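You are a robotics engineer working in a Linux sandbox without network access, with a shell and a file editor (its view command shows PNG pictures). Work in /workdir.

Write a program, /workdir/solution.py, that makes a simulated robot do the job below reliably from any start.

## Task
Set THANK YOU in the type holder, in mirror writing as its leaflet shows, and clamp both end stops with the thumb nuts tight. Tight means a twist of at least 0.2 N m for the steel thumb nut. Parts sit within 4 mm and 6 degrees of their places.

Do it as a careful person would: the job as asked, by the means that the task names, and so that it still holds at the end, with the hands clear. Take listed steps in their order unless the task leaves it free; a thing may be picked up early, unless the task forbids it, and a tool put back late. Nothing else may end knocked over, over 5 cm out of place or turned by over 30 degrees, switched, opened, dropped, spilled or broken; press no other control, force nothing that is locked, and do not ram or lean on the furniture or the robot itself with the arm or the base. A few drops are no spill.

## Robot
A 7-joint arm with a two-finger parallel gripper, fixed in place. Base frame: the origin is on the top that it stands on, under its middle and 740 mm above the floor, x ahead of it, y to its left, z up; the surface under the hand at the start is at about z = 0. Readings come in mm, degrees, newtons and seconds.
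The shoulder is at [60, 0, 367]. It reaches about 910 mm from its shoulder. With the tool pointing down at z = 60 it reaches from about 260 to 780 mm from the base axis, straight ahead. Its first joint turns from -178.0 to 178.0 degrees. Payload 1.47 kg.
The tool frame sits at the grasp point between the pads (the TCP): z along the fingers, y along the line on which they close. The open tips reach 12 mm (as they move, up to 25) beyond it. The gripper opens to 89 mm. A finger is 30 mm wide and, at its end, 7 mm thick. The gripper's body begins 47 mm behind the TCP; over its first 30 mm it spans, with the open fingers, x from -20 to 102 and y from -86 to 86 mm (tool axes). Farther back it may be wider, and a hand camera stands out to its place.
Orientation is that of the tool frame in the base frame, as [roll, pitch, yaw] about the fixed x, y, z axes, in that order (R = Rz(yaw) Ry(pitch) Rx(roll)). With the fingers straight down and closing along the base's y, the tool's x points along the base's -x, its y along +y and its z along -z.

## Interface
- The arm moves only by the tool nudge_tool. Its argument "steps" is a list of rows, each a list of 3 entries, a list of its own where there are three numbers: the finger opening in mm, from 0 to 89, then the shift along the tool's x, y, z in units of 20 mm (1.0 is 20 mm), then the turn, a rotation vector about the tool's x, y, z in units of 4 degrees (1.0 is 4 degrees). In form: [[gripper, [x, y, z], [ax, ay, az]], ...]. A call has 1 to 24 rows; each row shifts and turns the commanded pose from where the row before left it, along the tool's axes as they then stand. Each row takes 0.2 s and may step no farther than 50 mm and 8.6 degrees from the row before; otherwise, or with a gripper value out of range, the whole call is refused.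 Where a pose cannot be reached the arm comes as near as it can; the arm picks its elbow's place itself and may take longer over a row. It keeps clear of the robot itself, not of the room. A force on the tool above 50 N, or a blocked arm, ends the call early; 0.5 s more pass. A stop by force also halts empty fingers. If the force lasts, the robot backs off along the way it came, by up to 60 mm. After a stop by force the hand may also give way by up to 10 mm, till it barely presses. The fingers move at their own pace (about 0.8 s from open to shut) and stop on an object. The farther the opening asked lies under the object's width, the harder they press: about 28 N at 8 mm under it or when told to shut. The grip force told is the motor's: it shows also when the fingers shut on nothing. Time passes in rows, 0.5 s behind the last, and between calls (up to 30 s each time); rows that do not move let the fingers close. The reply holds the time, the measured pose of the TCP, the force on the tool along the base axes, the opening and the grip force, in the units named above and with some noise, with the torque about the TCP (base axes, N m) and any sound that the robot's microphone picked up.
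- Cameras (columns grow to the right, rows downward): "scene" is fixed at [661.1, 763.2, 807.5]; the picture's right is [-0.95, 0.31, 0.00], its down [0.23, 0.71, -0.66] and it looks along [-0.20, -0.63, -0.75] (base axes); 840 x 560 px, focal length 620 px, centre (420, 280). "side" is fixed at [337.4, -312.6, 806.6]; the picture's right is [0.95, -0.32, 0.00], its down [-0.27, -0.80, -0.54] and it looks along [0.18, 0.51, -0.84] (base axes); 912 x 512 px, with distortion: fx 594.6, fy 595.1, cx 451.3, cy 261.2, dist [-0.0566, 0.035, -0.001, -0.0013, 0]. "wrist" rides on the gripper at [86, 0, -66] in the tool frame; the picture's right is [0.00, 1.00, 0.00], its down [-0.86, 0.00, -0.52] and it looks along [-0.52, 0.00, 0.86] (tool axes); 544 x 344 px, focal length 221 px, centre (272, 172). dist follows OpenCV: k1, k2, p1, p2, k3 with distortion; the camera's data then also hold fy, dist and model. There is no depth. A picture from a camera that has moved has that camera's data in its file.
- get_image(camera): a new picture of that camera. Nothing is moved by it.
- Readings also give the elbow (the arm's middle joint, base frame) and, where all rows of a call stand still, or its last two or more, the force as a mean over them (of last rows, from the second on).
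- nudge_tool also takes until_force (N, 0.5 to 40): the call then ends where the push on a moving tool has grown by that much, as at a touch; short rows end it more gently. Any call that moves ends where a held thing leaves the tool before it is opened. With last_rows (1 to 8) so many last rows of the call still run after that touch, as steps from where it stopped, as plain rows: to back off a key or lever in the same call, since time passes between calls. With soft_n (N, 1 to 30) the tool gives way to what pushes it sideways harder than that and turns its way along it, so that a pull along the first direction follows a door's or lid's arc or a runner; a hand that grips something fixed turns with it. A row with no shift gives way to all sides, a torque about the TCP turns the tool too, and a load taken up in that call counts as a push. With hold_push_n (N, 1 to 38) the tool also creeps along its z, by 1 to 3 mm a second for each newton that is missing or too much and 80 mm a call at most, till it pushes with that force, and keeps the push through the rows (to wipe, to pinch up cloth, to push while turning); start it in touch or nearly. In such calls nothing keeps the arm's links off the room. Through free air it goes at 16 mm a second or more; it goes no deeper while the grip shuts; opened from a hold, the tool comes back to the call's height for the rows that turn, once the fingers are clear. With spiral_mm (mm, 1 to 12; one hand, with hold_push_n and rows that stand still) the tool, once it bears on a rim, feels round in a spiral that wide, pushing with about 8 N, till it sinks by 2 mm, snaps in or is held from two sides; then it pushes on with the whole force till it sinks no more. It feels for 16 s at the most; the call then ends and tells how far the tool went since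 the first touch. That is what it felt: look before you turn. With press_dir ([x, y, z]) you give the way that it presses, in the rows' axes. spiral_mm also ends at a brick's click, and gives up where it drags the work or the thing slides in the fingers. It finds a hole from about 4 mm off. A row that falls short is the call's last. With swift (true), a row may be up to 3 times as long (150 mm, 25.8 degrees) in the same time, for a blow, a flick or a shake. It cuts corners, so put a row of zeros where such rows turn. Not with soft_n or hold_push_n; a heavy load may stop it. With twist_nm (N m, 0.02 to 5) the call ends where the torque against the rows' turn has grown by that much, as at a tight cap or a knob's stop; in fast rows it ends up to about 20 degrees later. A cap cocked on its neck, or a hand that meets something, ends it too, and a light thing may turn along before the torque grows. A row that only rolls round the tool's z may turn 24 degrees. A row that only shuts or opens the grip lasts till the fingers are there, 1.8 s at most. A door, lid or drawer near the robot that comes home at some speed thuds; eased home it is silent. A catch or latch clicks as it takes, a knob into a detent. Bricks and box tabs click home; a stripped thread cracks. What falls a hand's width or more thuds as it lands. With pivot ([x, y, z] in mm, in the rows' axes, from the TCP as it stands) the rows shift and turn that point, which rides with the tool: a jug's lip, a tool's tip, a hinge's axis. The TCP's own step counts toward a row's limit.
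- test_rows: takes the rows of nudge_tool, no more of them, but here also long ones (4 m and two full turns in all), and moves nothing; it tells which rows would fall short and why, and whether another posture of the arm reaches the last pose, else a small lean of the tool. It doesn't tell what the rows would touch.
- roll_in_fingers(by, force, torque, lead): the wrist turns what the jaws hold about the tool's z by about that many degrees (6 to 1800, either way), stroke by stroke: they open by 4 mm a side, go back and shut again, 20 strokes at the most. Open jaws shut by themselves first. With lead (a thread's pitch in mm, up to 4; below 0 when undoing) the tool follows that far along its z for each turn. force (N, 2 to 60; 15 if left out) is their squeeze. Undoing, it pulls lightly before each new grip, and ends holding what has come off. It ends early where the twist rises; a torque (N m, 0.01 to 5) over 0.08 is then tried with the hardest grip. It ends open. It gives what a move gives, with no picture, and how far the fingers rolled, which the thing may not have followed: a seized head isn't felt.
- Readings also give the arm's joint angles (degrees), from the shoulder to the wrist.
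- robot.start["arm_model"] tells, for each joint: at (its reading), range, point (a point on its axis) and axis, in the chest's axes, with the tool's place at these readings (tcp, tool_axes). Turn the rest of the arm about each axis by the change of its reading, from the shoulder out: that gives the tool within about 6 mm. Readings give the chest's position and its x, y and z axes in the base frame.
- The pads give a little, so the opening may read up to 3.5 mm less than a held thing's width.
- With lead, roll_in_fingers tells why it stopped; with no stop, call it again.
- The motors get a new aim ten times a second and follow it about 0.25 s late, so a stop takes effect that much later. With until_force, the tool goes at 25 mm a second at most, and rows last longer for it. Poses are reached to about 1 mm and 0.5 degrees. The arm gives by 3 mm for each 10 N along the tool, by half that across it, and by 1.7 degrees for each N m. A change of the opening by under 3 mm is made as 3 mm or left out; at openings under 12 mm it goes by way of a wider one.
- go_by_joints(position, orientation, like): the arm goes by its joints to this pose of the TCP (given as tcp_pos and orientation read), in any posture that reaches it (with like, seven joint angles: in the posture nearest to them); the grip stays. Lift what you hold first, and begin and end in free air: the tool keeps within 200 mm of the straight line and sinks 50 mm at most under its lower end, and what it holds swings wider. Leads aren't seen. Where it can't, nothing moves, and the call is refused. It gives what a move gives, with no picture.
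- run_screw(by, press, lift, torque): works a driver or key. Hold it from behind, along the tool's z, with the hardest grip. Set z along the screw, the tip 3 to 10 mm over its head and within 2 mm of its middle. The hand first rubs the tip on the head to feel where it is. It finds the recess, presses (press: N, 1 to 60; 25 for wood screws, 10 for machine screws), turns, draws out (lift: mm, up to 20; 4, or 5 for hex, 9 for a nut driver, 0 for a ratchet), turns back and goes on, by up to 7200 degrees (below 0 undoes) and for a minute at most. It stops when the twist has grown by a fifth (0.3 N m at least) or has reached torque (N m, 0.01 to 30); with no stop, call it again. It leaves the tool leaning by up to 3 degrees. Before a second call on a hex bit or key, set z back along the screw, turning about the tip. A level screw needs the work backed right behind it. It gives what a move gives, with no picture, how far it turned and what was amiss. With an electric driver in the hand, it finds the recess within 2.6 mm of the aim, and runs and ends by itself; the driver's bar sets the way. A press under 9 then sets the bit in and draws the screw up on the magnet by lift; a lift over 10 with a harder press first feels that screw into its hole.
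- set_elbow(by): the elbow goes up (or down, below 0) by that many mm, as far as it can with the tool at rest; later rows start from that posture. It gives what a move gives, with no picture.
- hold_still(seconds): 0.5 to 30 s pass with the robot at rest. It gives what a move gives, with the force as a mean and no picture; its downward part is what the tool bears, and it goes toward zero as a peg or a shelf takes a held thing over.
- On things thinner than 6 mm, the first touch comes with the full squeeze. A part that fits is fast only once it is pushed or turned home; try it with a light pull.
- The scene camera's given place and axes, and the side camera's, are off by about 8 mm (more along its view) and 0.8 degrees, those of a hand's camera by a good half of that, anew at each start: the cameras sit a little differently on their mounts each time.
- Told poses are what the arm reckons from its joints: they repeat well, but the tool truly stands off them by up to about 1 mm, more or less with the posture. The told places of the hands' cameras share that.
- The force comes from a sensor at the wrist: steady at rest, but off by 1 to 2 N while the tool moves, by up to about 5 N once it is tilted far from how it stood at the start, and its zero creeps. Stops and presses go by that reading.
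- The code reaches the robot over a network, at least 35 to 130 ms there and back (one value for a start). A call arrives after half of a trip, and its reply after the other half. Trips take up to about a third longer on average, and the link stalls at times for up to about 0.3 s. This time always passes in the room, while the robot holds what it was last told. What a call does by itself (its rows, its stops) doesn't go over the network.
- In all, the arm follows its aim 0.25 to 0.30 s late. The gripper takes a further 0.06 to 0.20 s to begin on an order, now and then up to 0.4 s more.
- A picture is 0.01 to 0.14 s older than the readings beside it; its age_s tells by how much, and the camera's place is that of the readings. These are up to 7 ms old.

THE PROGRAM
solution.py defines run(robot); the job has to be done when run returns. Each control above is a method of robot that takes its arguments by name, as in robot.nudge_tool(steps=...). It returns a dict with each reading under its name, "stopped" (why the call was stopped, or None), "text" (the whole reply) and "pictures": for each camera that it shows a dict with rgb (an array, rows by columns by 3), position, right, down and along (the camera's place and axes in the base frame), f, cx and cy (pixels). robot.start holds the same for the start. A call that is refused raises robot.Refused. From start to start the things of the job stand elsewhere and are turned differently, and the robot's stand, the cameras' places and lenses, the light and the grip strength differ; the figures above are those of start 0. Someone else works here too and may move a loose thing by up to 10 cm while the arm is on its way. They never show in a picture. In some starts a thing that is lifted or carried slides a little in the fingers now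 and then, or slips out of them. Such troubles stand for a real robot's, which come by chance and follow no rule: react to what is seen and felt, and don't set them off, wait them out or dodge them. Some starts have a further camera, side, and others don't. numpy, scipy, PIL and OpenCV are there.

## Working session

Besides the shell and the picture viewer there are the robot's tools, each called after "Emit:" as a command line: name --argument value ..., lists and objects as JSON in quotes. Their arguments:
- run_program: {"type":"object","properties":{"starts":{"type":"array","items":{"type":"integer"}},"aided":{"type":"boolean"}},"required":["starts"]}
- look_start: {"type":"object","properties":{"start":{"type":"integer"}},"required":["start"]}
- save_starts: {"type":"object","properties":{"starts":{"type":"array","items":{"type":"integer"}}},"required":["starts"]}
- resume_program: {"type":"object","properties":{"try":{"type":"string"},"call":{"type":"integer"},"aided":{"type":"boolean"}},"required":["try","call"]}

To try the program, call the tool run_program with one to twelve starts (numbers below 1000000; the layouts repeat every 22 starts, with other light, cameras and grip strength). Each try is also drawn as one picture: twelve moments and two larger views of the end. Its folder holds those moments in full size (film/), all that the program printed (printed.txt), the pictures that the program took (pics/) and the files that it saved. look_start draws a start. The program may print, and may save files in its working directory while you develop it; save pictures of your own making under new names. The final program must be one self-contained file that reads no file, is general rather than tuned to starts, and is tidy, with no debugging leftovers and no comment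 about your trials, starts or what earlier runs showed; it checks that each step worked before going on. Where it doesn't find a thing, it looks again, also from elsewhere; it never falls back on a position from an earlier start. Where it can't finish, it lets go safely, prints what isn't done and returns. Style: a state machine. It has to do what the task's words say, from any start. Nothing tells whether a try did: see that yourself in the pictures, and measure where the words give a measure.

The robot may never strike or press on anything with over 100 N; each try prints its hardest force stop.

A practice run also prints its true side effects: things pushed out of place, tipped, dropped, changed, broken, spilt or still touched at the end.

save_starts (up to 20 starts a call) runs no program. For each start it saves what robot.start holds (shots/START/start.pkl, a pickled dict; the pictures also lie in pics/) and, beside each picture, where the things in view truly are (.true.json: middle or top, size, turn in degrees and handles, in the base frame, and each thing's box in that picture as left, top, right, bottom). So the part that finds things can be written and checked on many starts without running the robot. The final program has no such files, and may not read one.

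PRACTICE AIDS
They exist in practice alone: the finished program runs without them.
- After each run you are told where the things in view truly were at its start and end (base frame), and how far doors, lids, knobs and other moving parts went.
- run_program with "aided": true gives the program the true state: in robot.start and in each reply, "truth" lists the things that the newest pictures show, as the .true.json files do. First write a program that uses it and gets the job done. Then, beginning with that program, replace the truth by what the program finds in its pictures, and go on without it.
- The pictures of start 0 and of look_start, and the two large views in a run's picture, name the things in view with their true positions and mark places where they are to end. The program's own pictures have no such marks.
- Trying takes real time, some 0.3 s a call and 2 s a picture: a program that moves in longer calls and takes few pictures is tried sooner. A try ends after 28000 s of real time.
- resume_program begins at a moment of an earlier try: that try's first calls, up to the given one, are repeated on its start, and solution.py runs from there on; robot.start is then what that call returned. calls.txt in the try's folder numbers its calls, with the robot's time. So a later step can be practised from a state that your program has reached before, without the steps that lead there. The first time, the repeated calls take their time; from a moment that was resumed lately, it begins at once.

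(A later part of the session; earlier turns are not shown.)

Emit:
run_program --starts '[179,182,187,191,189,190,192,193,194,195,196,197]' --aided true

```text
start 179: the program ran to its end; ended at 831 s after 579 calls; force stops 0; side effects: none; picture: runs/068_start179/film.png
truly, at the start (base frame, mm): type holder middle [190.0, 350.0, 19.0], turned -90.0 degrees; letter t type middle [91.0, 392.0, 12.0], turned 174.0 degrees; letter h type middle [101.0, 249.0, 12.0], turned -169.0 degrees; letter a type middle [250.0, 566.0, 12.0], turned 126.0 degrees; letter n type middle [298.0, 36.0, 12.0], turned 110.0 degrees; letter k type middle [321.0, 598.0, 12.0], turned 60.0 degrees; brass space middle [411.0, 37.0, 10.0], turned 2.0 degrees; letter y type middle [69.0, 749.0, 12.0], turned 32.0 degrees; letter o type middle [274.0, 128.0, 12.0], turned -160.0 degrees; letter u type middle [274.0, 676.0, 12.0], turned -91.0 degrees; black end stop middle [291.0, 467.0, 8.0], turned -61.0 degrees; black end stop middle [226.0, 95.0, 8.0], turned -79.0 degrees; steel thumb nut middle [392.0, 717.0, 7.0], turned 36.0 degrees; steel thumb nut middle [317.0, 245.0, 7.0], turned -17.0 degrees; letter e type middle [220.0, 615.0, 12.0], turned -87.0 degrees; type leaflet middle [498.0, 330.0, 133.0], turned -92.0 degrees
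truly, at the end (base frame, mm): type holder middle [207.0, 355.0, 19.0], turned -85.0 degrees; letter t type middle [201.0, 422.0, 32.0], turned 95.0 degrees; letter h type middle [203.0, 406.0, 32.0], turned 95.0 degrees; letter a type middle [204.0, 389.0, 32.0], turned 95.0 degrees; letter n type middle [206.0, 371.0, 32.0], turned 95.0 degrees; letter k type middle [208.0, 353.0, 32.0], turned 95.0 degrees; brass space middle [209.0, 338.0, 30.0], turned 95.0 degrees; letter y type middle [210.0, 322.0, 32.0], turned 95.0 degrees; letter o type middle [212.0, 304.0, 32.0], turned -85.0 degrees; letter u type middle [213.0, 287.0, 32.0], turned 95.0 degrees; black end stop middle [198.0, 458.0, 19.0], turned 96.0 degrees; black end stop middle [216.0, 253.0, 19.0], turned -85.0 degrees; steel thumb nut middle [217.0, 241.0, 33.0], turned 120.0 degrees; steel thumb nut middle [197.0, 469.0, 33.0], turned 128.0 degrees; letter v type middle [150.0, 90.0, 12.0], turned -90.0 degrees; letter e type middle [220.0, 615.0, 12.0], turned -87.0 degrees
THANK YOU is set and both end stops are clamped.
On the way: the holder stands in the way of the hand (1x).
On the way: the T is no longer where it was seen (1x).
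On the way: the H lies awkwardly (1x).
On the way: the space lies awkwardly (1x).
On the way: the Y lies awkwardly (1x).
On the way: the stop lies awkwardly (1x).
On the way: the nut lies awkwardly (1x).
0 holder stands in way of ; 0 T is no longer where it was seen

start 182: the program ran to its end; ended at 724 s after 499 calls; force stops 0; side effects: none; picture: runs/068_start182/film.png
truly, at the start (base frame, mm): type holder middle [88.0, 366.0, 19.0], turned -6.0 degrees; letter t type middle [133.0, 495.0, 12.0], turned 78.0 degrees; letter h type middle [389.0, 132.0, 12.0], turned -27.0 degrees; letter a type middle [195.0, 475.0, 12.0], turned 45.0 degrees; letter n type middle [224.0, 171.0, 12.0], turned 114.0 degrees; letter k type middle [215.0, 724.0, 12.0], turned -132.0 degrees; brass space middle [137.0, 224.0, 10.0], turned 123.0 degrees; letter y type middle [347.0, 494.0, 12.0], turned 65.0 degrees; letter o type middle [298.0, 379.0, 12.0], turned -35.0 degrees; letter u type middle [26.0, 665.0, 12.0], turned 110.0 degrees; black end stop middle [276.0, 589.0, 8.0], turned -103.0 degrees; black end stop middle [334.0, 285.0, 8.0], turned 145.0 degrees; steel thumb nut middle [102.0, 636.0, 7.0], turned -122.0 degrees; steel thumb nut middle [244.0, 225.0, 7.0], turned 112.0 degrees; type leaflet middle [514.0, 405.0, 133.0], turned -93.0 degrees; letter e type middle [220.0, 665.0, 12.0], turned -87.0 degrees
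truly, at the end (base frame, mm): type holder middle [88.0, 365.0, 19.0], turned -7.0 degrees; letter t type middle [21.0, 373.0, 32.0], turned 174.0 degrees; letter h type middle [37.0, 371.0, 32.0], turned 173.0 degrees; letter a type middle [54.0, 369.0, 32.0], turned 173.0 degrees; letter n type middle [71.0, 367.0, 32.0], turned -7.0 degrees; letter k type middle [88.0, 366.0, 32.0], turned 173.0 degrees; brass space middle [104.0, 364.0, 30.0], turned 173.0 degrees; letter y type middle [119.0, 362.0, 32.0], turned 173.0 degrees; letter o type middle [137.0, 360.0, 32.0], turned 173.0 degrees; letter u type middle [154.0, 358.0, 32.0], turned 174.0 degrees; black end stop middle [191.0, 354.0, 19.0], turned -6.0 degrees; black end stop middle [-14.0, 377.0, 19.0], turned 173.0 degrees; steel thumb nut middle [202.0, 352.0, 33.0], turned 38.0 degrees; steel thumb nut middle [-26.0, 379.0, 33.0], turned 124.0 degrees; letter v type middle [150.0, 140.0, 12.0], turned -90.0 degrees; letter r type middle [220.0, 80.0, 12.0], turned -90.0 degrees
THANK YOU is set and both end stops are clamped.
On the way: the K lies awkwardly (1x).
On the way: the space lies awkwardly (1x).

start 187: the program ran to its end; ended at 956 s after 653 calls; force stops 0; side effects: none; picture: runs/068_start187/film.png
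truly, at the start (base frame, mm): type holder middle [346.0, 78.0, 19.0], turned -135.0 degrees; letter t type middle [529.0, 194.0, 12.0], turned 170.0 degrees; letter h type middle [160.0, -47.0, 12.0], turned 134.0 degrees; letter a type middle [582.0, 153.0, 12.0], turned 30.0 degrees; letter n type middle [333.0, -201.0, 12.0], turned 86.0 degrees; letter k type middle [527.0, 334.0, 12.0], turned -24.0 degrees; brass space middle [208.0, 76.0, 10.0], turned -134.0 degrees; letter y type middle [496.0, 299.0, 12.0], turned 4.0 degrees; letter o type middle [419.0, 39.0, 12.0], turned 125.0 degrees; letter u type middle [499.0, 79.0, 12.0], turned -58.0 degrees; black end stop middle [655.0, 268.0, 8.0], turned 142.0 degrees; black end stop middle [369.0, -142.0, 8.0], turned 30.0 degrees; steel thumb nut middle [411.0, 314.0, 7.0], turned 117.0 degrees; steel thumb nut middle [343.0, -53.0, 7.0], turned 162.0 degrees; letter e type middle [555.0, 244.0, 12.0], turned -132.0 degrees
truly, at the end (base frame, mm): type holder middle [356.0, 66.0, 19.0], turned -130.0 degrees; letter t type middle [400.0, 118.0, 32.0], turned 50.0 degrees; letter h type middle [389.0, 106.0, 32.0], turned 50.0 degrees; letter a type middle [378.0, 92.0, 32.0], turned 50.0 degrees; letter n type middle [367.0, 79.0, 32.0], turned -130.0 degrees; letter k type middle [356.0, 66.0, 32.0], turned 50.0 degrees; brass space middle [346.0, 54.0, 30.0], turned -130.0 degrees; letter y type middle [336.0, 42.0, 32.0], turned 50.0 degrees; letter o type middle [325.0, 28.0, 32.0], turned 50.0 degrees; letter u type middle [314.0, 15.0, 32.0], turned 50.0 degrees; black end stop middle [290.0, -13.0, 19.0], turned -130.0 degrees; black end stop middle [422.0, 146.0, 19.0], turned 50.0 degrees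; steel thumb nut middle [283.0, -22.0, 33.0], turned 39.0 degrees; steel thumb nut middle [430.0, 154.0, 33.0], turned -97.0 degrees; letter v type middle [134.0, -78.0, 12.0], turned -135.0 degrees; letter e type middle [555.0, 244.0, 12.0], turned -132.0 degrees
THANK YOU is set and both end stops are clamped.
On the way: the holder stands in the way of the hand (1x).
On the way: the H lies awkwardly (2x).
On the way: the H slipped out of the fingers (1x).
On the way: the fingers shut on nothing in place of the H (1x).
On the way: the H has slid in the fingers (2x).
On the way: the N has slid in the fingers (1x).
On the way: the space lies awkwardly (1x).
0 holder stands in way of ; 1 H slipped out of fingers; 1 fingers shut on nothing in place; 1 H has slid in fingers; 1 H has slid in fingers; 3 N has slid in fingers

start 191: the program ran to its end; ended at 692 s after 457 calls; force stops 0; side effects: none; picture: runs/068_start191/film.png
truly, at the start (base frame, mm): type holder middle [306.0, 88.0, 19.0], turned -60.0 degrees; letter t type middle [519.0, 109.0, 12.0], turned -89.0 degrees; letter h type middle [363.0, -241.0, 12.0], turned -145.0 degrees; letter a type middle [472.0, 208.0, 12.0], turned -116.0 degrees; letter n type middle [204.0, -155.0, 12.0], turned 149.0 degrees; letter k type middle [456.0, 75.0, 12.0], turned -123.0 degrees; brass space middle [101.0, -231.0, 10.0], turned 81.0 degrees; letter y type middle [492.0, 149.0, 12.0], turned -101.0 degrees; letter o type middle [161.0, -52.0, 12.0], turned -8.0 degrees; letter u type middle [734.0, 191.0, 12.0], turned -177.0 degrees; black end stop middle [343.0, 299.0, 8.0], turned -180.0 degrees; black end stop middle [254.0, -193.0, 8.0], turned 9.0 degrees; steel thumb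 nut middle [505.0, 41.0, 7.0], turned -90.0 degrees; steel thumb nut middle [521.0, -24.0, 7.0], turned -161.0 degrees; type leaflet middle [662.0, -139.0, 133.0], turned -137.0 degrees; letter v type middle [170.0, -113.0, 12.0], turned -135.0 degrees
truly, at the end (base frame, mm): type holder middle [305.0, 88.0, 19.0], turned -60.0 degrees; letter t type middle [272.0, 147.0, 32.0], turned 120.0 degrees; letter h type middle [280.0, 133.0, 32.0], turned 120.0 degrees; letter a type middle [288.0, 118.0, 32.0], turned 120.0 degrees; letter n type middle [297.0, 103.0, 32.0], turned 120.0 degrees; letter k type middle [305.0, 89.0, 32.0], turned 120.0 degrees; brass space middle [313.0, 75.0, 30.0], turned -60.0 degrees; letter y type middle [321.0, 60.0, 32.0], turned 120.0 degrees; letter o type middle [330.0, 44.0, 32.0], turned -60.0 degrees; letter u type middle [338.0, 29.0, 32.0], turned 120.0 degrees; black end stop middle [254.0, 178.0, 19.0], turned 120.0 degrees; black end stop middle [356.0, -1.0, 19.0], turned -60.0 degrees; steel thumb nut middle [249.0, 188.0, 33.0], turned 77.0 degrees; steel thumb nut middle [362.0, -12.0, 33.0], turned 38.0 degrees; letter v type middle [170.0, -113.0, 12.0], turned -135.0 degrees; letter r type middle [177.0, -205.0, 12.0], turned -135.0 degrees
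THANK YOU is set and both end stops are clamped.
On the way: the O lies awkwardly (1x).

start 189: the program ran to its end; ended at 3988 s after 1665 calls; force stops 0; side effects: none; picture: runs/068_start189/film.png
truly, at the start (base frame, mm): type holder middle [176.0, 327.0, 19.0], turned -169.0 degrees; letter t type middle [313.0, 595.0, 12.0], turned 11.0 degrees; letter h type middle [339.0, 240.0, 12.0], turned -94.0 degrees; letter a type middle [410.0, 501.0, 12.0], turned -53.0 degrees; letter n type middle [311.0, -15.0, 12.0], turned -28.0 degrees; letter k type middle [222.0, 481.0, 12.0], turned -18.0 degrees; brass space middle [380.0, 182.0, 10.0], turned 128.0 degrees; letter y type middle [430.0, 597.0, 12.0], turned 45.0 degrees; letter o type middle [259.0, 17.0, 12.0], turned 168.0 degrees; letter u type middle [207.0, 656.0, 12.0], turned 119.0 degrees; black end stop middle [148.0, 471.0, 8.0], turned 23.0 degrees; black end stop middle [271.0, 172.0, 8.0], turned -21.0 degrees; steel thumb nut middle [285.0, 707.0, 7.0], turned -165.0 degrees; steel thumb nut middle [412.0, 134.0, 7.0], turned 58.0 degrees
truly, at the end (base frame, mm): type holder middle [176.0, 327.0, 19.0], turned -169.0 degrees; letter t type middle [243.0, 340.0, 32.0], turned 10.0 degrees; letter h type middle [227.0, 337.0, 32.0], turned 10.0 degrees; letter a type middle [210.0, 334.0, 32.0], turned 11.0 degrees; letter n type middle [193.0, 330.0, 32.0], turned -169.0 degrees; letter k type middle [176.0, 327.0, 32.0], turned 11.0 degrees; brass space middle [160.0, 324.0, 30.0], turned -169.0 degrees; letter y type middle [144.0, 321.0, 32.0], turned 11.0 degrees; letter o type middle [127.0, 317.0, 32.0], turned -169.0 degrees; letter u type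 middle [109.0, 314.0, 32.0], turned 11.0 degrees; black end stop middle [277.0, 346.0, 19.0], turned 10.0 degrees; black end stop middle [75.0, 308.0, 20.0], turned -169.0 degrees; steel thumb nut middle [250.0, 1223.0, -127.0], turned 89.0 degrees; steel thumb nut middle [289.0, 348.0, 33.0], turned 106.0 degrees; letter e type middle [277.0, 561.0, 12.0], turned -96.0 degrees; letter v type middle [200.0, 40.0, 12.0], turned -90.0 degrees
Not done: nut; the nut was not found.
On the way: the T slipped out of the fingers (2x).
On the way: the T has moved (1x).
On the way: the T lies awkwardly (2x).
On the way: the Y has slid in the fingers (2x).
On the way: the Y slipped out of the fingers (1x).
On the way: the Y lies awkwardly (1x).
On the way: the O lies awkwardly (1x).
On the way: the U has slid in the fingers (1x).
On the way: the stop slipped out of the fingers (3x).
On the way: the stop lies awkwardly (1x).
On the way: the nut slipped out of the fingers (3x).
On the way: the nut lies awkwardly (3x).
On the way: the fingers shut on nothing in place of the nut (2x).
On the way: the nut was not found (13x).
On the way: the nut is no longer where it was seen (1x).
nut was not found; 12 nut was not found; 12 nut was not found; 12 nut was not found; 12 nut was not found; 12 nut was not found; 12 nut is no longer where it was s; 12 nut was not found; 12 nut was not found; 12 nut was not found; 12 nut was not found; 12 nut was not found; GIVE UP nut was not found

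start 190: the program ran to its end; ended at 1009 s after 673 calls; force stops 0; side effects: none; picture: runs/068_start190/film.png
truly, at the start (base frame, mm): type holder middle [189.0, 282.0, 19.0], turned 148.0 degrees; letter t type middle [276.0, 453.0, 12.0], turned -115.0 degrees; letter h type middle [198.0, 134.0, 12.0], turned 123.0 degrees; letter a type middle [96.0, 516.0, 12.0], turned -98.0 degrees; letter n type middle [362.0, 176.0, 12.0], turned 121.0 degrees; letter k type middle [189.0, 532.0, 12.0], turned -69.0 degrees; brass space middle [462.0, -39.0, 10.0], turned -50.0 degrees; letter y type middle [372.0, 399.0, 12.0], turned -22.0 degrees; letter o type middle [281.0, 13.0, 12.0], turned 111.0 degrees; letter u type middle [207.0, 668.0, 12.0], turned -150.0 degrees; black end stop middle [339.0, 583.0, 8.0], turned 50.0 degrees; black end stop middle [266.0, 121.0, 8.0], turned -102.0 degrees; steel thumb nut middle [192.0, 622.0, 7.0], turned -151.0 degrees; steel thumb nut middle [337.0, -65.0, 7.0], turned -90.0 degrees
truly, at the end (base frame, mm): type holder middle [189.0, 282.0, 19.0], turned 148.0 degrees; letter t type middle [131.0, 318.0, 32.0], turned 148.0 degrees; letter h type middle [145.0, 309.0, 32.0], turned 148.0 degrees; letter a type middle [160.0, 300.0, 32.0], turned 148.0 degrees; letter n type middle [174.0, 291.0, 32.0], turned -32.0 degrees; letter k type middle [189.0, 282.0, 32.0], turned 148.0 degrees; brass space middle [202.0, 274.0, 30.0], turned 148.0 degrees; letter y type middle [216.0, 265.0, 32.0], turned 148.0 degrees; letter o type middle [231.0, 255.0, 32.0], turned -32.0 degrees; letter u type middle [246.0, 246.0, 32.0], turned 148.0 degrees; black end stop middle [275.0,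 227.0, 19.0], turned -33.0 degrees; black end stop middle [102.0, 337.0, 19.0], turned 148.0 degrees; steel thumb nut middle [286.0, 221.0, 33.0], turned -13.0 degrees; steel thumb nut middle [92.0, 343.0, 33.0], turned 114.0 degrees; letter v type middle [200.0, -10.0, 12.0], turned -90.0 degrees; letter e type middle [270.0, 515.0, 12.0], turned -87.0 degrees
THANK YOU is set and both end stops are clamped.
On the way: the H slipped out of the fingers (1x).
On the way: the H lies awkwardly (3x).
On the way: the O has slid in the fingers (1x).
On the way: the stop slipped out of the fingers (1x).
On the way: the nut slipped out of the fingers (1x).
On the way: the nut lies awkwardly (2x).
1 H slipped out of fingers; 7 O has slid in fingers; 9 stop slipped out of fingers; 11 nut slipped out of fingers

start 192: the program ran to its end; ended at 777 s after 520 calls; force stops 0; side effects: none; picture: runs/068_start192/film.png
truly, at the start (base frame, mm): type holder middle [142.0, 453.0, 19.0], turned -77.0 degrees; letter t type middle [121.0, 632.0, 12.0], turned -17.0 degrees; letter h type middle [247.0, 358.0, 12.0], turned -75.0 degrees; letter a type middle [418.0, 472.0, 12.0], turned -178.0 degrees; letter n type middle [179.0, 201.0, 12.0], turned 135.0 degrees; letter k type middle [272.0, 712.0, 12.0], turned 74.0 degrees; brass space middle [471.0, 91.0, 10.0], turned 44.0 degrees; letter y type middle [382.0, 699.0, 12.0], turned -31.0 degrees; letter o type middle [329.0, 250.0, 12.0], turned -117.0 degrees; letter u type middle [377.0, 475.0, 12.0], turned 118.0 degrees; black end stop middle [330.0, 399.0, 8.0], turned 158.0 degrees; black end stop middle [399.0, 247.0, 8.0], turned 11.0 degrees; steel thumb nut middle [365.0, 598.0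, 7.0], turned 175.0 degrees; steel thumb nut middle [315.0, 148.0, 7.0], turned -30.0 degrees; type leaflet middle [559.0, 362.0, 133.0], turned -90.0 degrees; letter v type middle [200.0, 90.0, 12.0], turned -90.0 degrees
truly, at the end (base frame, mm): type holder middle [142.0, 453.0, 19.0], turned -77.0 degrees; letter t type middle [127.0, 520.0, 32.0], turned 103.0 degrees; letter h type middle [131.0, 504.0, 32.0], turned 103.0 degrees; letter a type middle [134.0, 487.0, 32.0], turned 103.0 degrees; letter n type middle [138.0, 470.0, 32.0], turned -77.0 degrees; letter k type middle [142.0, 454.0, 32.0], turned 103.0 degrees; brass space middle [145.0, 438.0, 30.0], turned 103.0 degrees; letter y type middle [149.0, 423.0, 32.0], turned 103.0 degrees; letter o type middle [153.0, 405.0, 32.0], turned -77.0 degrees; letter u type middle [157.0, 388.0, 32.0], turned 103.0 degrees; black end stop middle [119.0, 554.0, 19.0], turned 103.0 degrees; black end stop middle [165.0, 353.0, 19.0], turned -77.0 degrees; steel thumb nut middle [168.0, 341.0, 33.0], turned 116.0 degrees; steel thumb nut middle [116.0, 565.0, 33.0], turned 3.0 degrees; letter e type middle [270.0, 615.0, 12.0], turned -87.0 degrees; letter v type middle [200.0, 90.0, 12.0], turned -90.0 degrees
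THANK YOU is set and both end stops are clamped.
On the way: the N lies awkwardly (1x).
On the way: the K lies awkwardly (1x).
On the way: the Y lies awkwardly (1x).

start 193: the program ran to its end; ended at 725 s after 508 calls; force stops 0; side effects: none; picture: runs/068_start193/film.png
truly, at the start (base frame, mm): type holder middle [266.0, 376.0, 19.0], turned 85.0 degrees; letter t type middle [138.0, 455.0, 12.0], turned -139.0 degrees; letter h type middle [387.0, 94.0, 12.0], turned 46.0 degrees; letter a type middle [305.0, 690.0, 12.0], turned 165.0 degrees; letter n type middle [256.0, 2.0, 12.0], turned -146.0 degrees; letter k type middle [81.0, 418.0, 12.0], turned 24.0 degrees; brass space middle [281.0, 180.0, 10.0], turned -35.0 degrees; letter y type middle [135.0, 586.0, 12.0], turned 68.0 degrees; letter o type middle [239.0, 208.0, 12.0], turned 165.0 degrees; letter u type middle [252.0, 778.0, 12.0], turned 14.0 degrees; black end stop middle [263.0, 578.0, 8.0], turned -13.0 degrees; black end stop middle [313.0, 130.0, 8.0], turned -171.0 degrees; steel thumb nut middle [360.0, 546.0, 7.0], turned 78.0 degrees; steel thumb nut middle [233.0, 144.0, 7.0], turned 133.0 degrees; stamped proof lid middle [540.0, 30.0, 13.0], turned -96.0 degrees; letter r type middle [220.0, 80.0, 12.0], turned -90.0 degrees
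truly, at the end (base frame, mm): type holder middle [266.0, 376.0, 19.0], turned 85.0 degrees; letter t type middle [272.0, 444.0, 32.0], turned 85.0 degrees; letter h type middle [271.0, 427.0, 32.0], turned 85.0 degrees; letter a type middle [269.0, 410.0, 32.0], turned 85.0 degrees; letter n type middle [268.0, 393.0, 32.0], turned 85.0 degrees; letter k type middle [266.0, 376.0, 32.0], turned 85.0 degrees; brass space middle [265.0, 360.0, 30.0], turned -95.0 degrees; letter y type middle [264.0, 344.0, 32.0], turned 85.0 degrees; letter o type middle [262.0, 326.0, 32.0], turned -95.0 degrees; letter u type middle [260.0, 309.0, 32.0], turned 85.0 degrees; black end stop middle [275.0, 479.0, 19.0], turned 85.0 degrees; black end stop middle [257.0, 273.0, 19.0], turned -95.0 degrees; steel thumb nut middle [256.0, 262.0, 33.0], turned 3.0 degrees; steel thumb nut middle [276.0, 490.0, 33.0], turned -91.0 degrees; type leaflet middle [520.0, 419.0, 133.0], turned -88.0 degrees; letter v type middle [150.0, 140.0, 12.0], turned -90.0 degrees
THANK YOU is set and both end stops are clamped.
On the way: the A lies awkwardly (1x).
On the way: the N lies awkwardly (1x).
On the way: the U lies awkwardly (1x).

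start 194: the program ran to its end; ended at 965 s after 642 calls; force stops 0; side effects: none; picture: runs/068_start194/film.png
truly, at the start (base frame, mm): type holder middle [143.0, 324.0, 19.0], turned -49.0 degrees; letter t type middle [53.0, 525.0, 12.0], turned 81.0 degrees; letter h type middle [276.0, 29.0, 12.0], turned -120.0 degrees; letter a type middle [-15.0, 617.0, 12.0], turned -51.0 degrees; letter n type middle [299.0, 204.0, 12.0], turned 79.0 degrees; letter k type middle [239.0, 638.0, 12.0], turned -145.0 degrees; brass space middle [336.0, 81.0, 10.0], turned 106.0 degrees; letter y type middle [256.0, 500.0, 12.0], turned 69.0 degrees; letter o type middle [259.0, -32.0, 12.0], turned 90.0 degrees; letter u type middle [326.0, 607.0, 12.0], turned -141.0 degrees; black end stop middle [306.0, 353.0, 8.0], turned -154.0 degrees; black end stop middle [155.0, 109.0, 8.0], turned -135.0 degrees; steel thumb nut middle [382.0, 276.0, 7.0], turned 140.0 degrees; steel thumb nut middle [261.0, 83.0, 7.0], turned -89.0 degrees; letter e type middle [220.0, 565.0, 12.0], turned -87.0 degrees; type leaflet middle [525.0, 329.0, 133.0], turned -90.0 degrees
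truly, at the end (base frame, mm): type holder middle [153.0, 323.0, 19.0], turned -49.0 degrees; letter t type middle [108.0, 375.0, 32.0], turned 131.0 degrees; letter h type middle [119.0, 362.0, 32.0], turned 131.0 degrees; letter a type middle [130.0, 350.0, 32.0], turned 131.0 degrees; letter n type middle [142.0, 337.0, 32.0], turned 131.0 degrees; letter k type middle [153.0, 324.0, 32.0], turned 131.0 degrees; brass space middle [163.0, 311.0, 30.0], turned -49.0 degrees; letter y type middle [173.0, 300.0, 32.0], turned 131.0 degrees; letter o type middle [185.0, 285.0, 32.0], turned -49.0 degrees; letter u type middle [196.0, 272.0, 32.0], turned 131.0 degrees; black end stop middle [86.0, 401.0, 19.0], turned 131.0 degrees; black end stop middle [219.0, 246.0, 19.0], turned -49.0 degrees; steel thumb nut middle [228.0, 236.0, 33.0], turned 111.0 degrees; steel thumb nut middle [78.0, 410.0, 33.0], turned -58.0 degrees; letter v type middle [150.0, 40.0, 12.0], turned -90.0 degrees; letter e type middle [220.0, 565.0, 12.0], turned -87.0 degrees
THANK YOU is set and both end stops are clamped.
On the way: the holder stands in the way of the hand (1x).
On the way: the H slipped out of the fingers (1x).
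On the way: the H lies awkwardly (2x).
On the way: the O lies awkwardly (2x).
On the way: the O slipped out of the fingers (1x).
On the way: the stop lies awkwardly (1x).
0 holder stands in way of ; 1 H slipped out of fingers; 7 O slipped out of fingers; rows [-26.00 4.00 4.00 171.00 125.00 3

start 195: the program ran to its end; ended at 97 s after 86 calls; force stops 0; side effects: none; picture: runs/068_start195/film.png
truly, at the start (base frame, mm): type holder middle [417.0, 78.0, 19.0], turned -135.0 degrees; letter t type middle [540.0, 33.0, 12.0], turned -114.0 degrees; letter h type middle [159.0, -47.0, 12.0], turned 36.0 degrees; letter a type middle [767.0, 268.0, 12.0], turned 110.0 degrees; letter n type middle [242.0, -236.0, 12.0], turned 179.0 degrees; letter k type middle [690.0, 175.0, 12.0], turned 73.0 degrees; brass space middle [315.0, -58.0, 10.0], turned 134.0 degrees; letter y type middle [598.0, 219.0, 12.0], turned 38.0 degrees; letter o type middle [262.0, -16.0, 12.0], turned 170.0 degrees; letter u type middle [486.0, 301.0, 12.0], turned 63.0 degrees; black end stop middle [466.0, 2.0, 8.0], turned -175.0 degrees; black end stop middle [349.0, -127.0, 8.0], turned -171.0 degrees; steel thumb nut middle [337.0, 158.0, 7.0], turned 133.0 degrees; steel thumb nut middle [288.0, -173.0, 7.0], turned -133.0 degrees; letter v type middle [205.0, -78.0, 12.0], turned -135.0 degrees; letter e type middle [626.0, 244.0, 12.0], turned -132.0 degrees
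truly, at the end (base frame, mm): type holder middle [417.0, 78.0, 19.0], turned -135.0 degrees; letter t type middle [540.0, 33.0, 12.0], turned -114.0 degrees; letter h type middle [159.0, -47.0, 12.0], turned 36.0 degrees; letter a type middle [767.0, 268.0, 12.0], turned 110.0 degrees; letter n type middle [242.0, -236.0, 12.0], turned 179.0 degrees; letter k type middle [690.0, 175.0, 12.0], turned 73.0 degrees; brass space middle [315.0, -58.0, 10.0], turned 134.0 degrees; letter y type middle [598.0, 219.0, 12.0], turned 38.0 degrees; letter o type middle [262.0, -16.0, 12.0], turned 170.0 degrees; letter u type middle [486.0, 301.0, 12.0], turned 63.0 degrees; black end stop middle [466.0, 2.0, 8.0], turned -175.0 degrees; black end stop middle [349.0, -127.0, 8.0], turned -171.0 degrees; steel thumb nut middle [337.0, 158.0, 7.0], turned 133.0 degrees; steel thumb nut middle [288.0, -173.0, 7.0], turned -133.0 degrees; letter v type middle [205.0, -78.0, 12.0], turned -135.0 degrees; type leaflet middle [682.0, -85.0, 133.0], turned -139.0 degrees
Not done: T, H, A, N, K, space, Y, O, U, stop, stop, nut, nut; the leaflet was not found.
On the way: the leaflet was not found (21x).
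aflet was not found; 0 leaflet was not found; 0 leaflet was not found; 0 leaflet was not found; 0 leaflet was not found; 0 leaflet was not found; 0 leaflet was not found; 0 leaflet was not found; 0 leaflet was not found; 0 leaflet was not found; 0 leaflet was not found; GIVE UP leaflet was not found

start 196: the program ran to its end; ended at 1048 s after 689 calls; force stops 0; side effects: none; picture: runs/068_start196/film.png
truly, at the start (base frame, mm): type holder middle [133.0, 424.0, 19.0], turned -14.0 degrees; letter t type middle [-20.0, 520.0, 12.0], turned 8.0 degrees; letter h type middle [165.0, 18.0, 12.0], turned -19.0 degrees; letter a type middle [317.0, 647.0, 12.0], turned 38.0 degrees; letter n type middle [288.0, 65.0, 12.0], turned -131.0 degrees; letter k type middle [134.0, 566.0, 12.0], turned 107.0 degrees; brass space middle [360.0, 165.0, 10.0], turned 54.0 degrees; letter y type middle [265.0, 686.0, 12.0], turned -67.0 degrees; letter o type middle [312.0, 288.0, 12.0], turned 164.0 degrees; letter u type middle [312.0, 580.0, 12.0], turned 135.0 degrees; black end stop middle [346.0, 379.0, 8.0], turned 161.0 degrees; black end stop middle [184.0, 174.0, 8.0], turned 109.0 degrees; steel thumb nut middle [354.0, 526.0, 7.0], turned 85.0 degrees; steel thumb nut middle [114.0, 291.0, 7.0], turned -77.0 degrees; type leaflet middle [499.0, 386.0, 133.0], turned -87.0 degrees; stamped proof lid middle [540.0, -20.0, 13.0], turned -96.0 degrees
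truly, at the end (base frame, mm): type holder middle [133.0, 424.0, 19.0], turned -15.0 degrees; letter t type middle [67.0, 441.0, 32.0], turned 166.0 degrees; letter h type middle [83.0, 437.0, 32.0], turned 166.0 degrees; letter a type middle [100.0, 433.0, 32.0], turned 166.0 degrees; letter n type middle [116.0, 428.0, 32.0], turned 166.0 degrees; letter k type middle [133.0, 424.0, 32.0], turned 165.0 degrees; brass space middle [149.0, 420.0, 30.0], turned -14.0 degrees; letter y type middle [164.0, 416.0, 32.0], turned 166.0 degrees; letter o type middle [182.0, 411.0, 32.0], turned -14.0 degrees; letter u type middle [199.0, 406.0, 32.0], turned 166.0 degrees; black end stop middle [34.0, 449.0, 19.0], turned 166.0 degrees; black end stop middle [232.0, 398.0, 19.0], turned -14.0 degrees; steel thumb nut middle [244.0, 395.0, 33.0], turned -120.0 degrees; steel thumb nut middle [22.0, 452.0, 33.0], turned -22.0 degrees; letter e type middle [220.0, 615.0, 12.0], turned -87.0 degrees; letter v type middle [150.0, 90.0, 12.0], turned -90.0 degrees
THANK YOU is set and both end stops are clamped.
On the way: the H lies awkwardly (1x).
On the way: the H has slid in the fingers (1x).
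On the way: the Y lies awkwardly (1x).
On the way: the stop lies awkwardly (1x).
On the way: the nut slipped out of the fingers (1x).
On the way: the nut is no longer where it was seen (4x).
On the way: the nut was not found (1x).
On the way: the nut lies awkwardly (3x).
On the way: the nut has moved (1x).
On the way: the fingers shut on nothing in place of the nut (1x).
1 H has slid in fingers; 11 nut slipped out of fingers; 11 nut is no longer where it was s; 11 nut was not found; 11 nut is no longer where it was s; 11 nut is no longer where it was s; 11 nut is no longer where it was s; 11 nut has moved; 11 fingers shut on nothing in plac

start 197: the program ran to its end; ended at 857 s after 617 calls; force stops 0; side effects: none; picture: runs/068_start197/film.png
truly, at the start (base frame, mm): type holder middle [117.0, 264.0, 19.0], turned -169.0 degrees; letter t type middle [419.0, 578.0, 12.0], turned -4.0 degrees; letter h type middle [362.0, 224.0, 12.0], turned -87.0 degrees; letter a type middle [216.0, 622.0, 12.0], turned 120.0 degrees; letter n type middle [444.0, -56.0, 12.0], turned -75.0 degrees; letter k type middle [360.0, 610.0, 12.0], turned -124.0 degrees; brass space middle [291.0, 65.0, 10.0], turned -180.0 degrees; letter y type middle [163.0, 423.0, 12.0], turned -8.0 degrees; letter o type middle [487.0, 105.0, 12.0], turned 119.0 degrees; letter u type middle [270.0, 368.0, 12.0], turned 146.0 degrees; black end stop middle [288.0, 495.0, 8.0], turned -141.0 degrees; black end stop middle [390.0, 289.0, 8.0], turned -169.0 degrees; steel thumb nut middle [227.0, 499.0, 7.0], turned 161.0 degrees; steel thumb nut middle [325.0, 164.0, 7.0], turned 108.0 degrees; letter e type middle [270.0, 565.0, 12.0], turned -87.0 degrees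; type leaflet middle [564.0, 372.0, 133.0], turned -88.0 degrees
truly, at the end (base frame, mm): type holder middle [122.0, 309.0, 19.0], turned -171.0 degrees; letter t type middle [188.0, 318.0, 32.0], turned 9.0 degrees; letter h type middle [172.0, 316.0, 32.0], turned 8.0 degrees; letter a type middle [155.0, 313.0, 32.0], turned 8.0 degrees; letter n type middle [138.0, 311.0, 32.0], turned 8.0 degrees; letter k type middle [121.0, 308.0, 32.0], turned 8.0 degrees; brass space middle [106.0, 306.0, 30.0], turned -172.0 degrees; letter y type middle [90.0, 304.0, 32.0], turned 8.0 degrees; letter o type middle [73.0, 301.0, 32.0], turned -172.0 degrees; letter u type middle [55.0, 299.0, 32.0], turned 8.0 degrees; black end stop middle [223.0, 324.0, 19.0], turned 9.0 degrees; black end stop middle [20.0, 294.0, 19.0], turned -172.0 degrees; steel thumb nut middle [235.0, 326.0, 33.0], turned 167.0 degrees; steel thumb nut middle [8.0, 292.0, 33.0], turned 165.0 degrees; letter e type middle [270.0, 565.0, 12.0], turned -87.0 degrees; letter v type middle [200.0, 40.0, 12.0], turned -90.0 degrees
THANK YOU is set and both end stops are clamped.
On the way: the holder stands in the way of the hand (2x).
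On the way: the T has slid in the fingers (1x).
On the way: the fingers shut on nothing in place of the H (1x).
On the way: the U has slid in the fingers (1x).
On the way: the nut slipped out of the fingers (1x).
On the way: a nut does not come tight (1x).
0 holder stands in way of ; 0 holder stands in way of ; 0 T has slid in fingers; 1 fingers shut on nothing in place; 8 U has slid in fingers; 11 nut slipped out of fingers; 12 a nut does not come tight
```

```bash
cd /workdir; head -20 runs/068_start195/dbg.txt; ls runs/068_start195/pics | head -5; grep -h "  leaflet" runs/06[78]_*/dbg.txt | head -0; for d in runs/0[3-6]*; do [ -f $d/dbg.txt ] && echo -n "$(grep -m1 '  leaflet' $d/dbg.txt | awk '{print $NF}') "; done
```

```text
survey None <377.9 101.5 244.1|179.9>
  pic 0 call 3
  leaflet <-300.0 -750.0 0.0|-180.0> 0.00
! 0 the leaflet was not found
survey None <390.1 -34.5 329.4|159.7>
  pic 1 call 7
  leaflet <-300.0 -750.0 0.0|-180.0> 0.00
! 0 the leaflet was not found
survey None <378.2 101.8 330.3|179.9>
  pic 2 call 11
  leaflet <-300.0 -750.0 0.0|-180.0> 0.00
! 0 the leaflet was not found
survey None <390.1 -34.1 330.7|159.9>
  pic 3 call 15
  leaflet <-300.0 -750.0 0.0|-180.0> 0.00
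! 0 the leaflet was not found
survey None <378.4 101.5 330.4|179.7>
  pic 4 call 19
  leaflet <-300.0 -750.0 0.0|-180.0> 0.00
! 0 the leaflet was not found
000_scene.json
000_scene.png
000_side.json
000_side.png
000_wrist.json
1.00 1.00 0.97 1.00 0.97 1.00 0.97 1.00 1.00 1.00 0.97 0.97 1.00 0.79 0.94 1.00 0.97 1.00 0.97 0.94 0.97 0.97 0.97 0.94 1.00 1.00 1.00 1.00 0.97 1.00 0.97 0.89 0.97 1.00 0.97 1.00 0.89 1.00 0.97 0.94 1.00 0.97 1.00 0.92 0.92 0.92 0.94 0.94 1.00 1.00 1.00 1.00 0.94 1.00 1.00 1.00 1.00 1.00 1.00 1.00 1.00 0.97 1.00 0.97 0.94 1.00 1.00 0.94 0.97 0.89 1.00 1.00 1.00 1.00 1.00 0.94 1.00 0.94 1.00 0.94 0.97 1.00 1.00 0.89 1.00 1.00 0.97 0.97 1.00 0.97 1.00 1.00 1.00 1.00 0.97 1.00 0.91 0.94 1.00 1.00 1.00 0.97 0.94 1.00 0.91 1.00 0.94 0.97 0.97 0.97 0.97 1.00 0.92 0.97 0.97 1.00 1.00 1.00 0.94 1.00 0.89 0.00 0.94 1.00 
```

```bash
cd /workdir; grep -n "nut" runs/068_start189/dbg.txt | grep -v "things\|read" | head -5; awk '/^approach nut/{f=1} f' runs/068_start189/dbg.txt | grep -v "things" | cut -c1-170 | head -190
```

```text
598:approach nut <65.5 306.1 93.3|-168.5>
601:take nut <411.1 133.8 78.5|120.1>
604:carry nut <410.3 134.0 73.1|119.8>
606:lost nut <394.3 192.7 75.8|94.2>
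607:! 11 the nut slipped out of the fingers
approach nut <65.5 306.1 93.3|-168.5>
  pic 150 call 580
  measured 0.35 <0.2 -0.4 0.0|0.0> True 42.00 0
take nut <411.1 133.8 78.5|120.1>
  pic 151 call 584
  gripped 0.00 0.49 [0.71 -0.39 0.00]
carry nut <410.3 134.0 73.1|119.8>
  stopped go_by_joints the held thing left the tool; the commanded pose is now the me [394.3, 192.7, 75.8] [-0.9, 0.8, -1.0]
lost nut <394.3 192.7 75.8|94.2>
! 11 the nut slipped out of the fingers
search nut <395.8 189.4 105.8|93.8>
  pic 152 call 590
  pic 153 call 592
  stray [399.37 173.97 7.00] 1.83
examine nut <395.7 189.6 200.2|-11.4>
  pic 154 call 594
  pic 155 call 596
  pic 156 call 598
  stray [402.57 174.77 12.00] 2.16
  stray [424.17 141.17 50.00] 0.65
! examined nut <401.2 174.8 6.5|0.0> [0.00 0.00 1.00] 0.24 3
inspect nut <392.4 184.0 85.4|-56.4>
choose nut <392.4 184.0 85.4|-56.4>
review nut <392.4 184.0 85.4|-56.4>
  pic 157 call 600
  pic 158 call 602
  review 2 [True, True, True, True, True, True, True, True, True, True, True]
choose nut <162.5 347.9 154.0|-58.7>
approach nut <162.5 347.9 154.0|-58.7>
  pic 159 call 606
  measured 0.18 <0.2 -0.0 0.0|0.0> True 42.00 0
take nut <401.2 173.9 78.4|-90.0>
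  pic 160 call 610
  gripped 0.70 0.37 [-0.35 -0.08 0.00]
carry nut <400.8 174.1 72.7|-90.0>
  pic 161 call 613
  slide 0 0.81
  holder <1.2 -1.2 0.0|-0.4>
insert_nut nut <287.3 350.7 85.9|11.0>
  stopped nudge_tool stopped in row 10: the force on the tool changed by as much as [289.2, 348.2, 60.8] [-0.4, -0.5, 0.2]
  down [-0.39 -0.20 5.90] [-0.40 -0.50 0.20]
run_down nut <289.2 348.2 60.8|11.1>
  stopped nudge_tool stopped in row 9: the torque grew by the amount asked; the com [288.9, 348.0, 55.7] [-0.4, -1.3, 0.4]
  strokes 10
tighten nut <288.9 348.0 55.7|-63.4>
  stopped nudge_tool stopped in row 10: the torque grew by the amount asked; the co [288.6, 348.8, 56.5] [-1.7, -0.9, 0.2]
  proof 0.40 1 29.90 0.33
  proof 0.40 1 41.10 0.51
  proof 0.33 1 40.80 0.41
  stopped nudge_tool stopped in row 6: the torque grew by the amount asked; the com [288.7, 348.0, 57.2] [0.2, -0.3, 0.1]
  proof 0.33 2 15.20 0.26
  stopped nudge_tool stopped in row 9: the force on the tool changed by as much as  [289.2, 347.9, 65.2] [0.0, 0.1, 0.1]
  height -0.31
check nut <288.5 348.0 108.3|177.1>
  pic 162 call 693
choose nut <288.5 348.0 108.3|177.1>
approach nut <288.5 348.0 108.3|177.1>
  pic 163 call 697
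  measured 0.59 <-0.0 0.0 0.0|0.0> False 42.00 15.00
take nut <284.7 688.2 79.7|89.9>
! 12 the nut lies awkwardly
set_down nut <284.3 700.0 76.1|90.2>
  stopped nudge_tool stopped in row 20: the force on the tool changed by as much as [200.1, 593.9, 30.6] [-0.1, 0.0, 0.1]
  put <200.1 600.6 5.9|0.1> [0.00 0.00 1.00]
examine nut <199.8 579.5 78.3|90.1>
  pic 164 call 707
  pic 165 call 709
  pic 166 call 711
  stray [200.89 601.37 12.00] 2.10
  stray [160.09 601.37 50.00] 0.73
  stray [239.29 613.37 50.00] 0.58
! examined nut <200.2 600.3 6.5|-75.0> [-0.00 0.00 1.00] 0.48 3
inspect nut <188.9 597.2 84.7|20.3>
choose nut <188.9 597.2 84.7|20.3>
approach nut <188.9 597.2 84.7|20.3>
  pic 167 call 715
  measured 0.33 <-0.5 0.2 0.0|0.0> True 42.00 0
take nut <200.5 600.4 79.0|45.1>
  pic 168 call 719
  gripped 0.00 0.37 [-0.73 -0.41 -0.00]
  stopped nudge_tool stopped in row 4: the held thing left the tool; the commanded  [199.9, 600.5, 73.2] [-0.2, -0.1, -0.5]
lost nut <199.9 600.5 73.2|45.0>
! 12 the nut slipped out of the fingers
search nut <199.8 600.4 103.5|45.0>
  pic 169 call 724
  pic 170 call 726
  stray [231.02 560.30 7.00] 1.86
examine nut <199.7 600.4 200.0|-35.3>
  pic 171 call 728
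  pic 172 call 730
  pic 173 call 732
  stray [231.82 561.10 7.00] 2.14
  stray [270.22 553.90 50.00] 0.72
  stray [234.22 599.50 50.00] 0.71
! examined nut <231.3 561.4 6.5|0.0> [0.00 0.00 -1.00] 0.57 3
inspect nut <241.3 565.2 86.1|-155.2>
choose nut <241.3 565.2 86.1|-155.2>
review nut <241.3 565.2 86.1|-155.2>
  pic 174 call 734
  pic 175 call 736
  review 2 [True, True, True, True, True, True, True, True, True, True, True, True]
choose nut <164.2 346.8 154.0|-59.2>
approach nut <164.2 346.8 154.0|-59.2>
  pic 176 call 740
  measured 0.34 <-1.1 0.4 0.0|0.0> False 42.00 -35.00
take nut <181.7 532.9 57.4|30.0>
! 12 the fingers shut on nothing in place of the nut
search nut <180.4 532.1 57.4|30.1>
  pic 177 call 747
  pic 178 call 749
  stray [242.22 572.99 7.00] 1.80
examine nut <230.4 560.6 200.1|-24.9>
  pic 179 call 751
  pic 180 call 753
  pic 181 call 755
  stray [240.62 573.79 12.00] 1.59
  stray [219.02 607.39 50.00] 0.58
! examined nut <243.4 572.0 6.5|0.0> [0.00 0.00 -1.00] 0.57 3
inspect nut <231.6 576.8 85.9|-19.9>
choose nut <231.6 576.8 85.9|-19.9>
approach nut <231.6 576.8 85.9|-19.9>
  pic 182 call 761
  measured 0.30 <-1.1 -0.5 0.0|0.0> False 42.00 -35.00
take nut <186.0 572.4 57.4|-0.1>
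! 12 the fingers shut on nothing in place of the nut
search nut <185.6 572.2 57.2|0.0>
  pic 183 call 768
  pic 184 call 770
  stray [254.30 580.44 18.00] 1.19
examine nut <243.1 572.0 200.7|-30.1>
  pic 185 call 772
  pic 186 call 774
  pic 187 call 776
  stray [257.50 581.24 12.00] 1.02
! examined nut <256.4 575.5 6.5|-105.7> [0.00 -0.00 -1.00] 0.68 3
inspect nut <242.9 580.6 97.2|-0.4>
choose nut <242.9 580.6 97.2|-0.4>
approach nut <242.9 580.6 97.2|-0.4>
  pic 188 call 779
  measured 0.51 <0.3 1.7 0.0|0.0> False 42.00 0.00
take nut <253.9 578.2 78.5|134.2>
! 12 the nut lies awkwardly
set_down nut <251.9 578.1 73.3|134.1>
  stopped nudge_tool stopped in row 20: the force on the tool changed by as much as [197.6, 577.6, 28.3] [-0.3, -0.3, 0.2]
  put <200.4 574.7 6.4|-106.0> [-0.00 -0.00 -1.00]
examine nut <197.0 577.0 77.6|134.0>
  pic 189 call 789
  pic 190 call 791
  pic 191 call 793
  stray [201.18 573.12 7.00] 2.10
  stray [205.98 611.52 50.00] 0.84
  stray [167.58 553.92 50.00] 0.70
! examined nut <201.0 575.6 6.5|0.0> [0.00 0.00 -1.00] 0.51 3
inspect nut <200.0 562.7 85.2|89.1>
choose nut <200.0 562.7 85.2|89.1>
approach nut <200.0 562.7 85.2|89.1>
  pic 192 call 800
  measured 0.15 <-0.2 1.9 0.0|0.0> False 42.00 -35.00
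take nut <201.1 518.5 57.1|90.3>
! 12 the nut lies awkwardly
set_down nut <200.9 557.5 73.6|89.2>
  stopped nudge_tool stopped in row 20: the force on the tool changed by as much as [180.1, 562.0, 29.0] [-0.1, 0.5, -0.4]
  put <198.9 550.9 13.6|59.5> [-0.00 1.00 0.00]
examine nut <155.4 576.8 70.2|149.1>
  pic 193 call 813
  pic 194 call 815
  pic 195 call 817
  stray [199.73 554.11 18.00] 1.34
! examined nut <198.9 550.9 13.0|0.0> [-1.00 -0.00 0.00] 0.63 3
inspect nut <206.0 542.0 92.4|129.5>
choose nut <206.0 542.0 92.4|129.5>
approach nut <206.0 542.0 92.4|129.5>
  pic 196 call 821
  measured 0.47 <0.0 0.3 -0.0|0.0> False 42.00 55.00
take nut <238.0 530.8 75.1|-27.2>
  stopped nudge_tool stopped in row 4: the held thing left the tool; the commanded  [212.2, 543.6, 79.1] [0.5, -0.4, -0.2]
lost nut <212.2 543.6 79.1|-28.0>
  SOUND ['heard: thud']
! 12 the nut slipped out of the fingers
search nut <227.2 535.4 103.3|-28.0>
  pic 197 call 829
  pic 198 call 831
  pic 199 call 833
  pic 200 call 835
  pic 201 call 837
  pic 202 call 839
  pic 203 call 841
  stray [211.64 330.00 32.00] 0.69
  stray [-58.36 555.00 50.00] 0.61
examine nut <464.1 -258.7 330.3|57.5>
```

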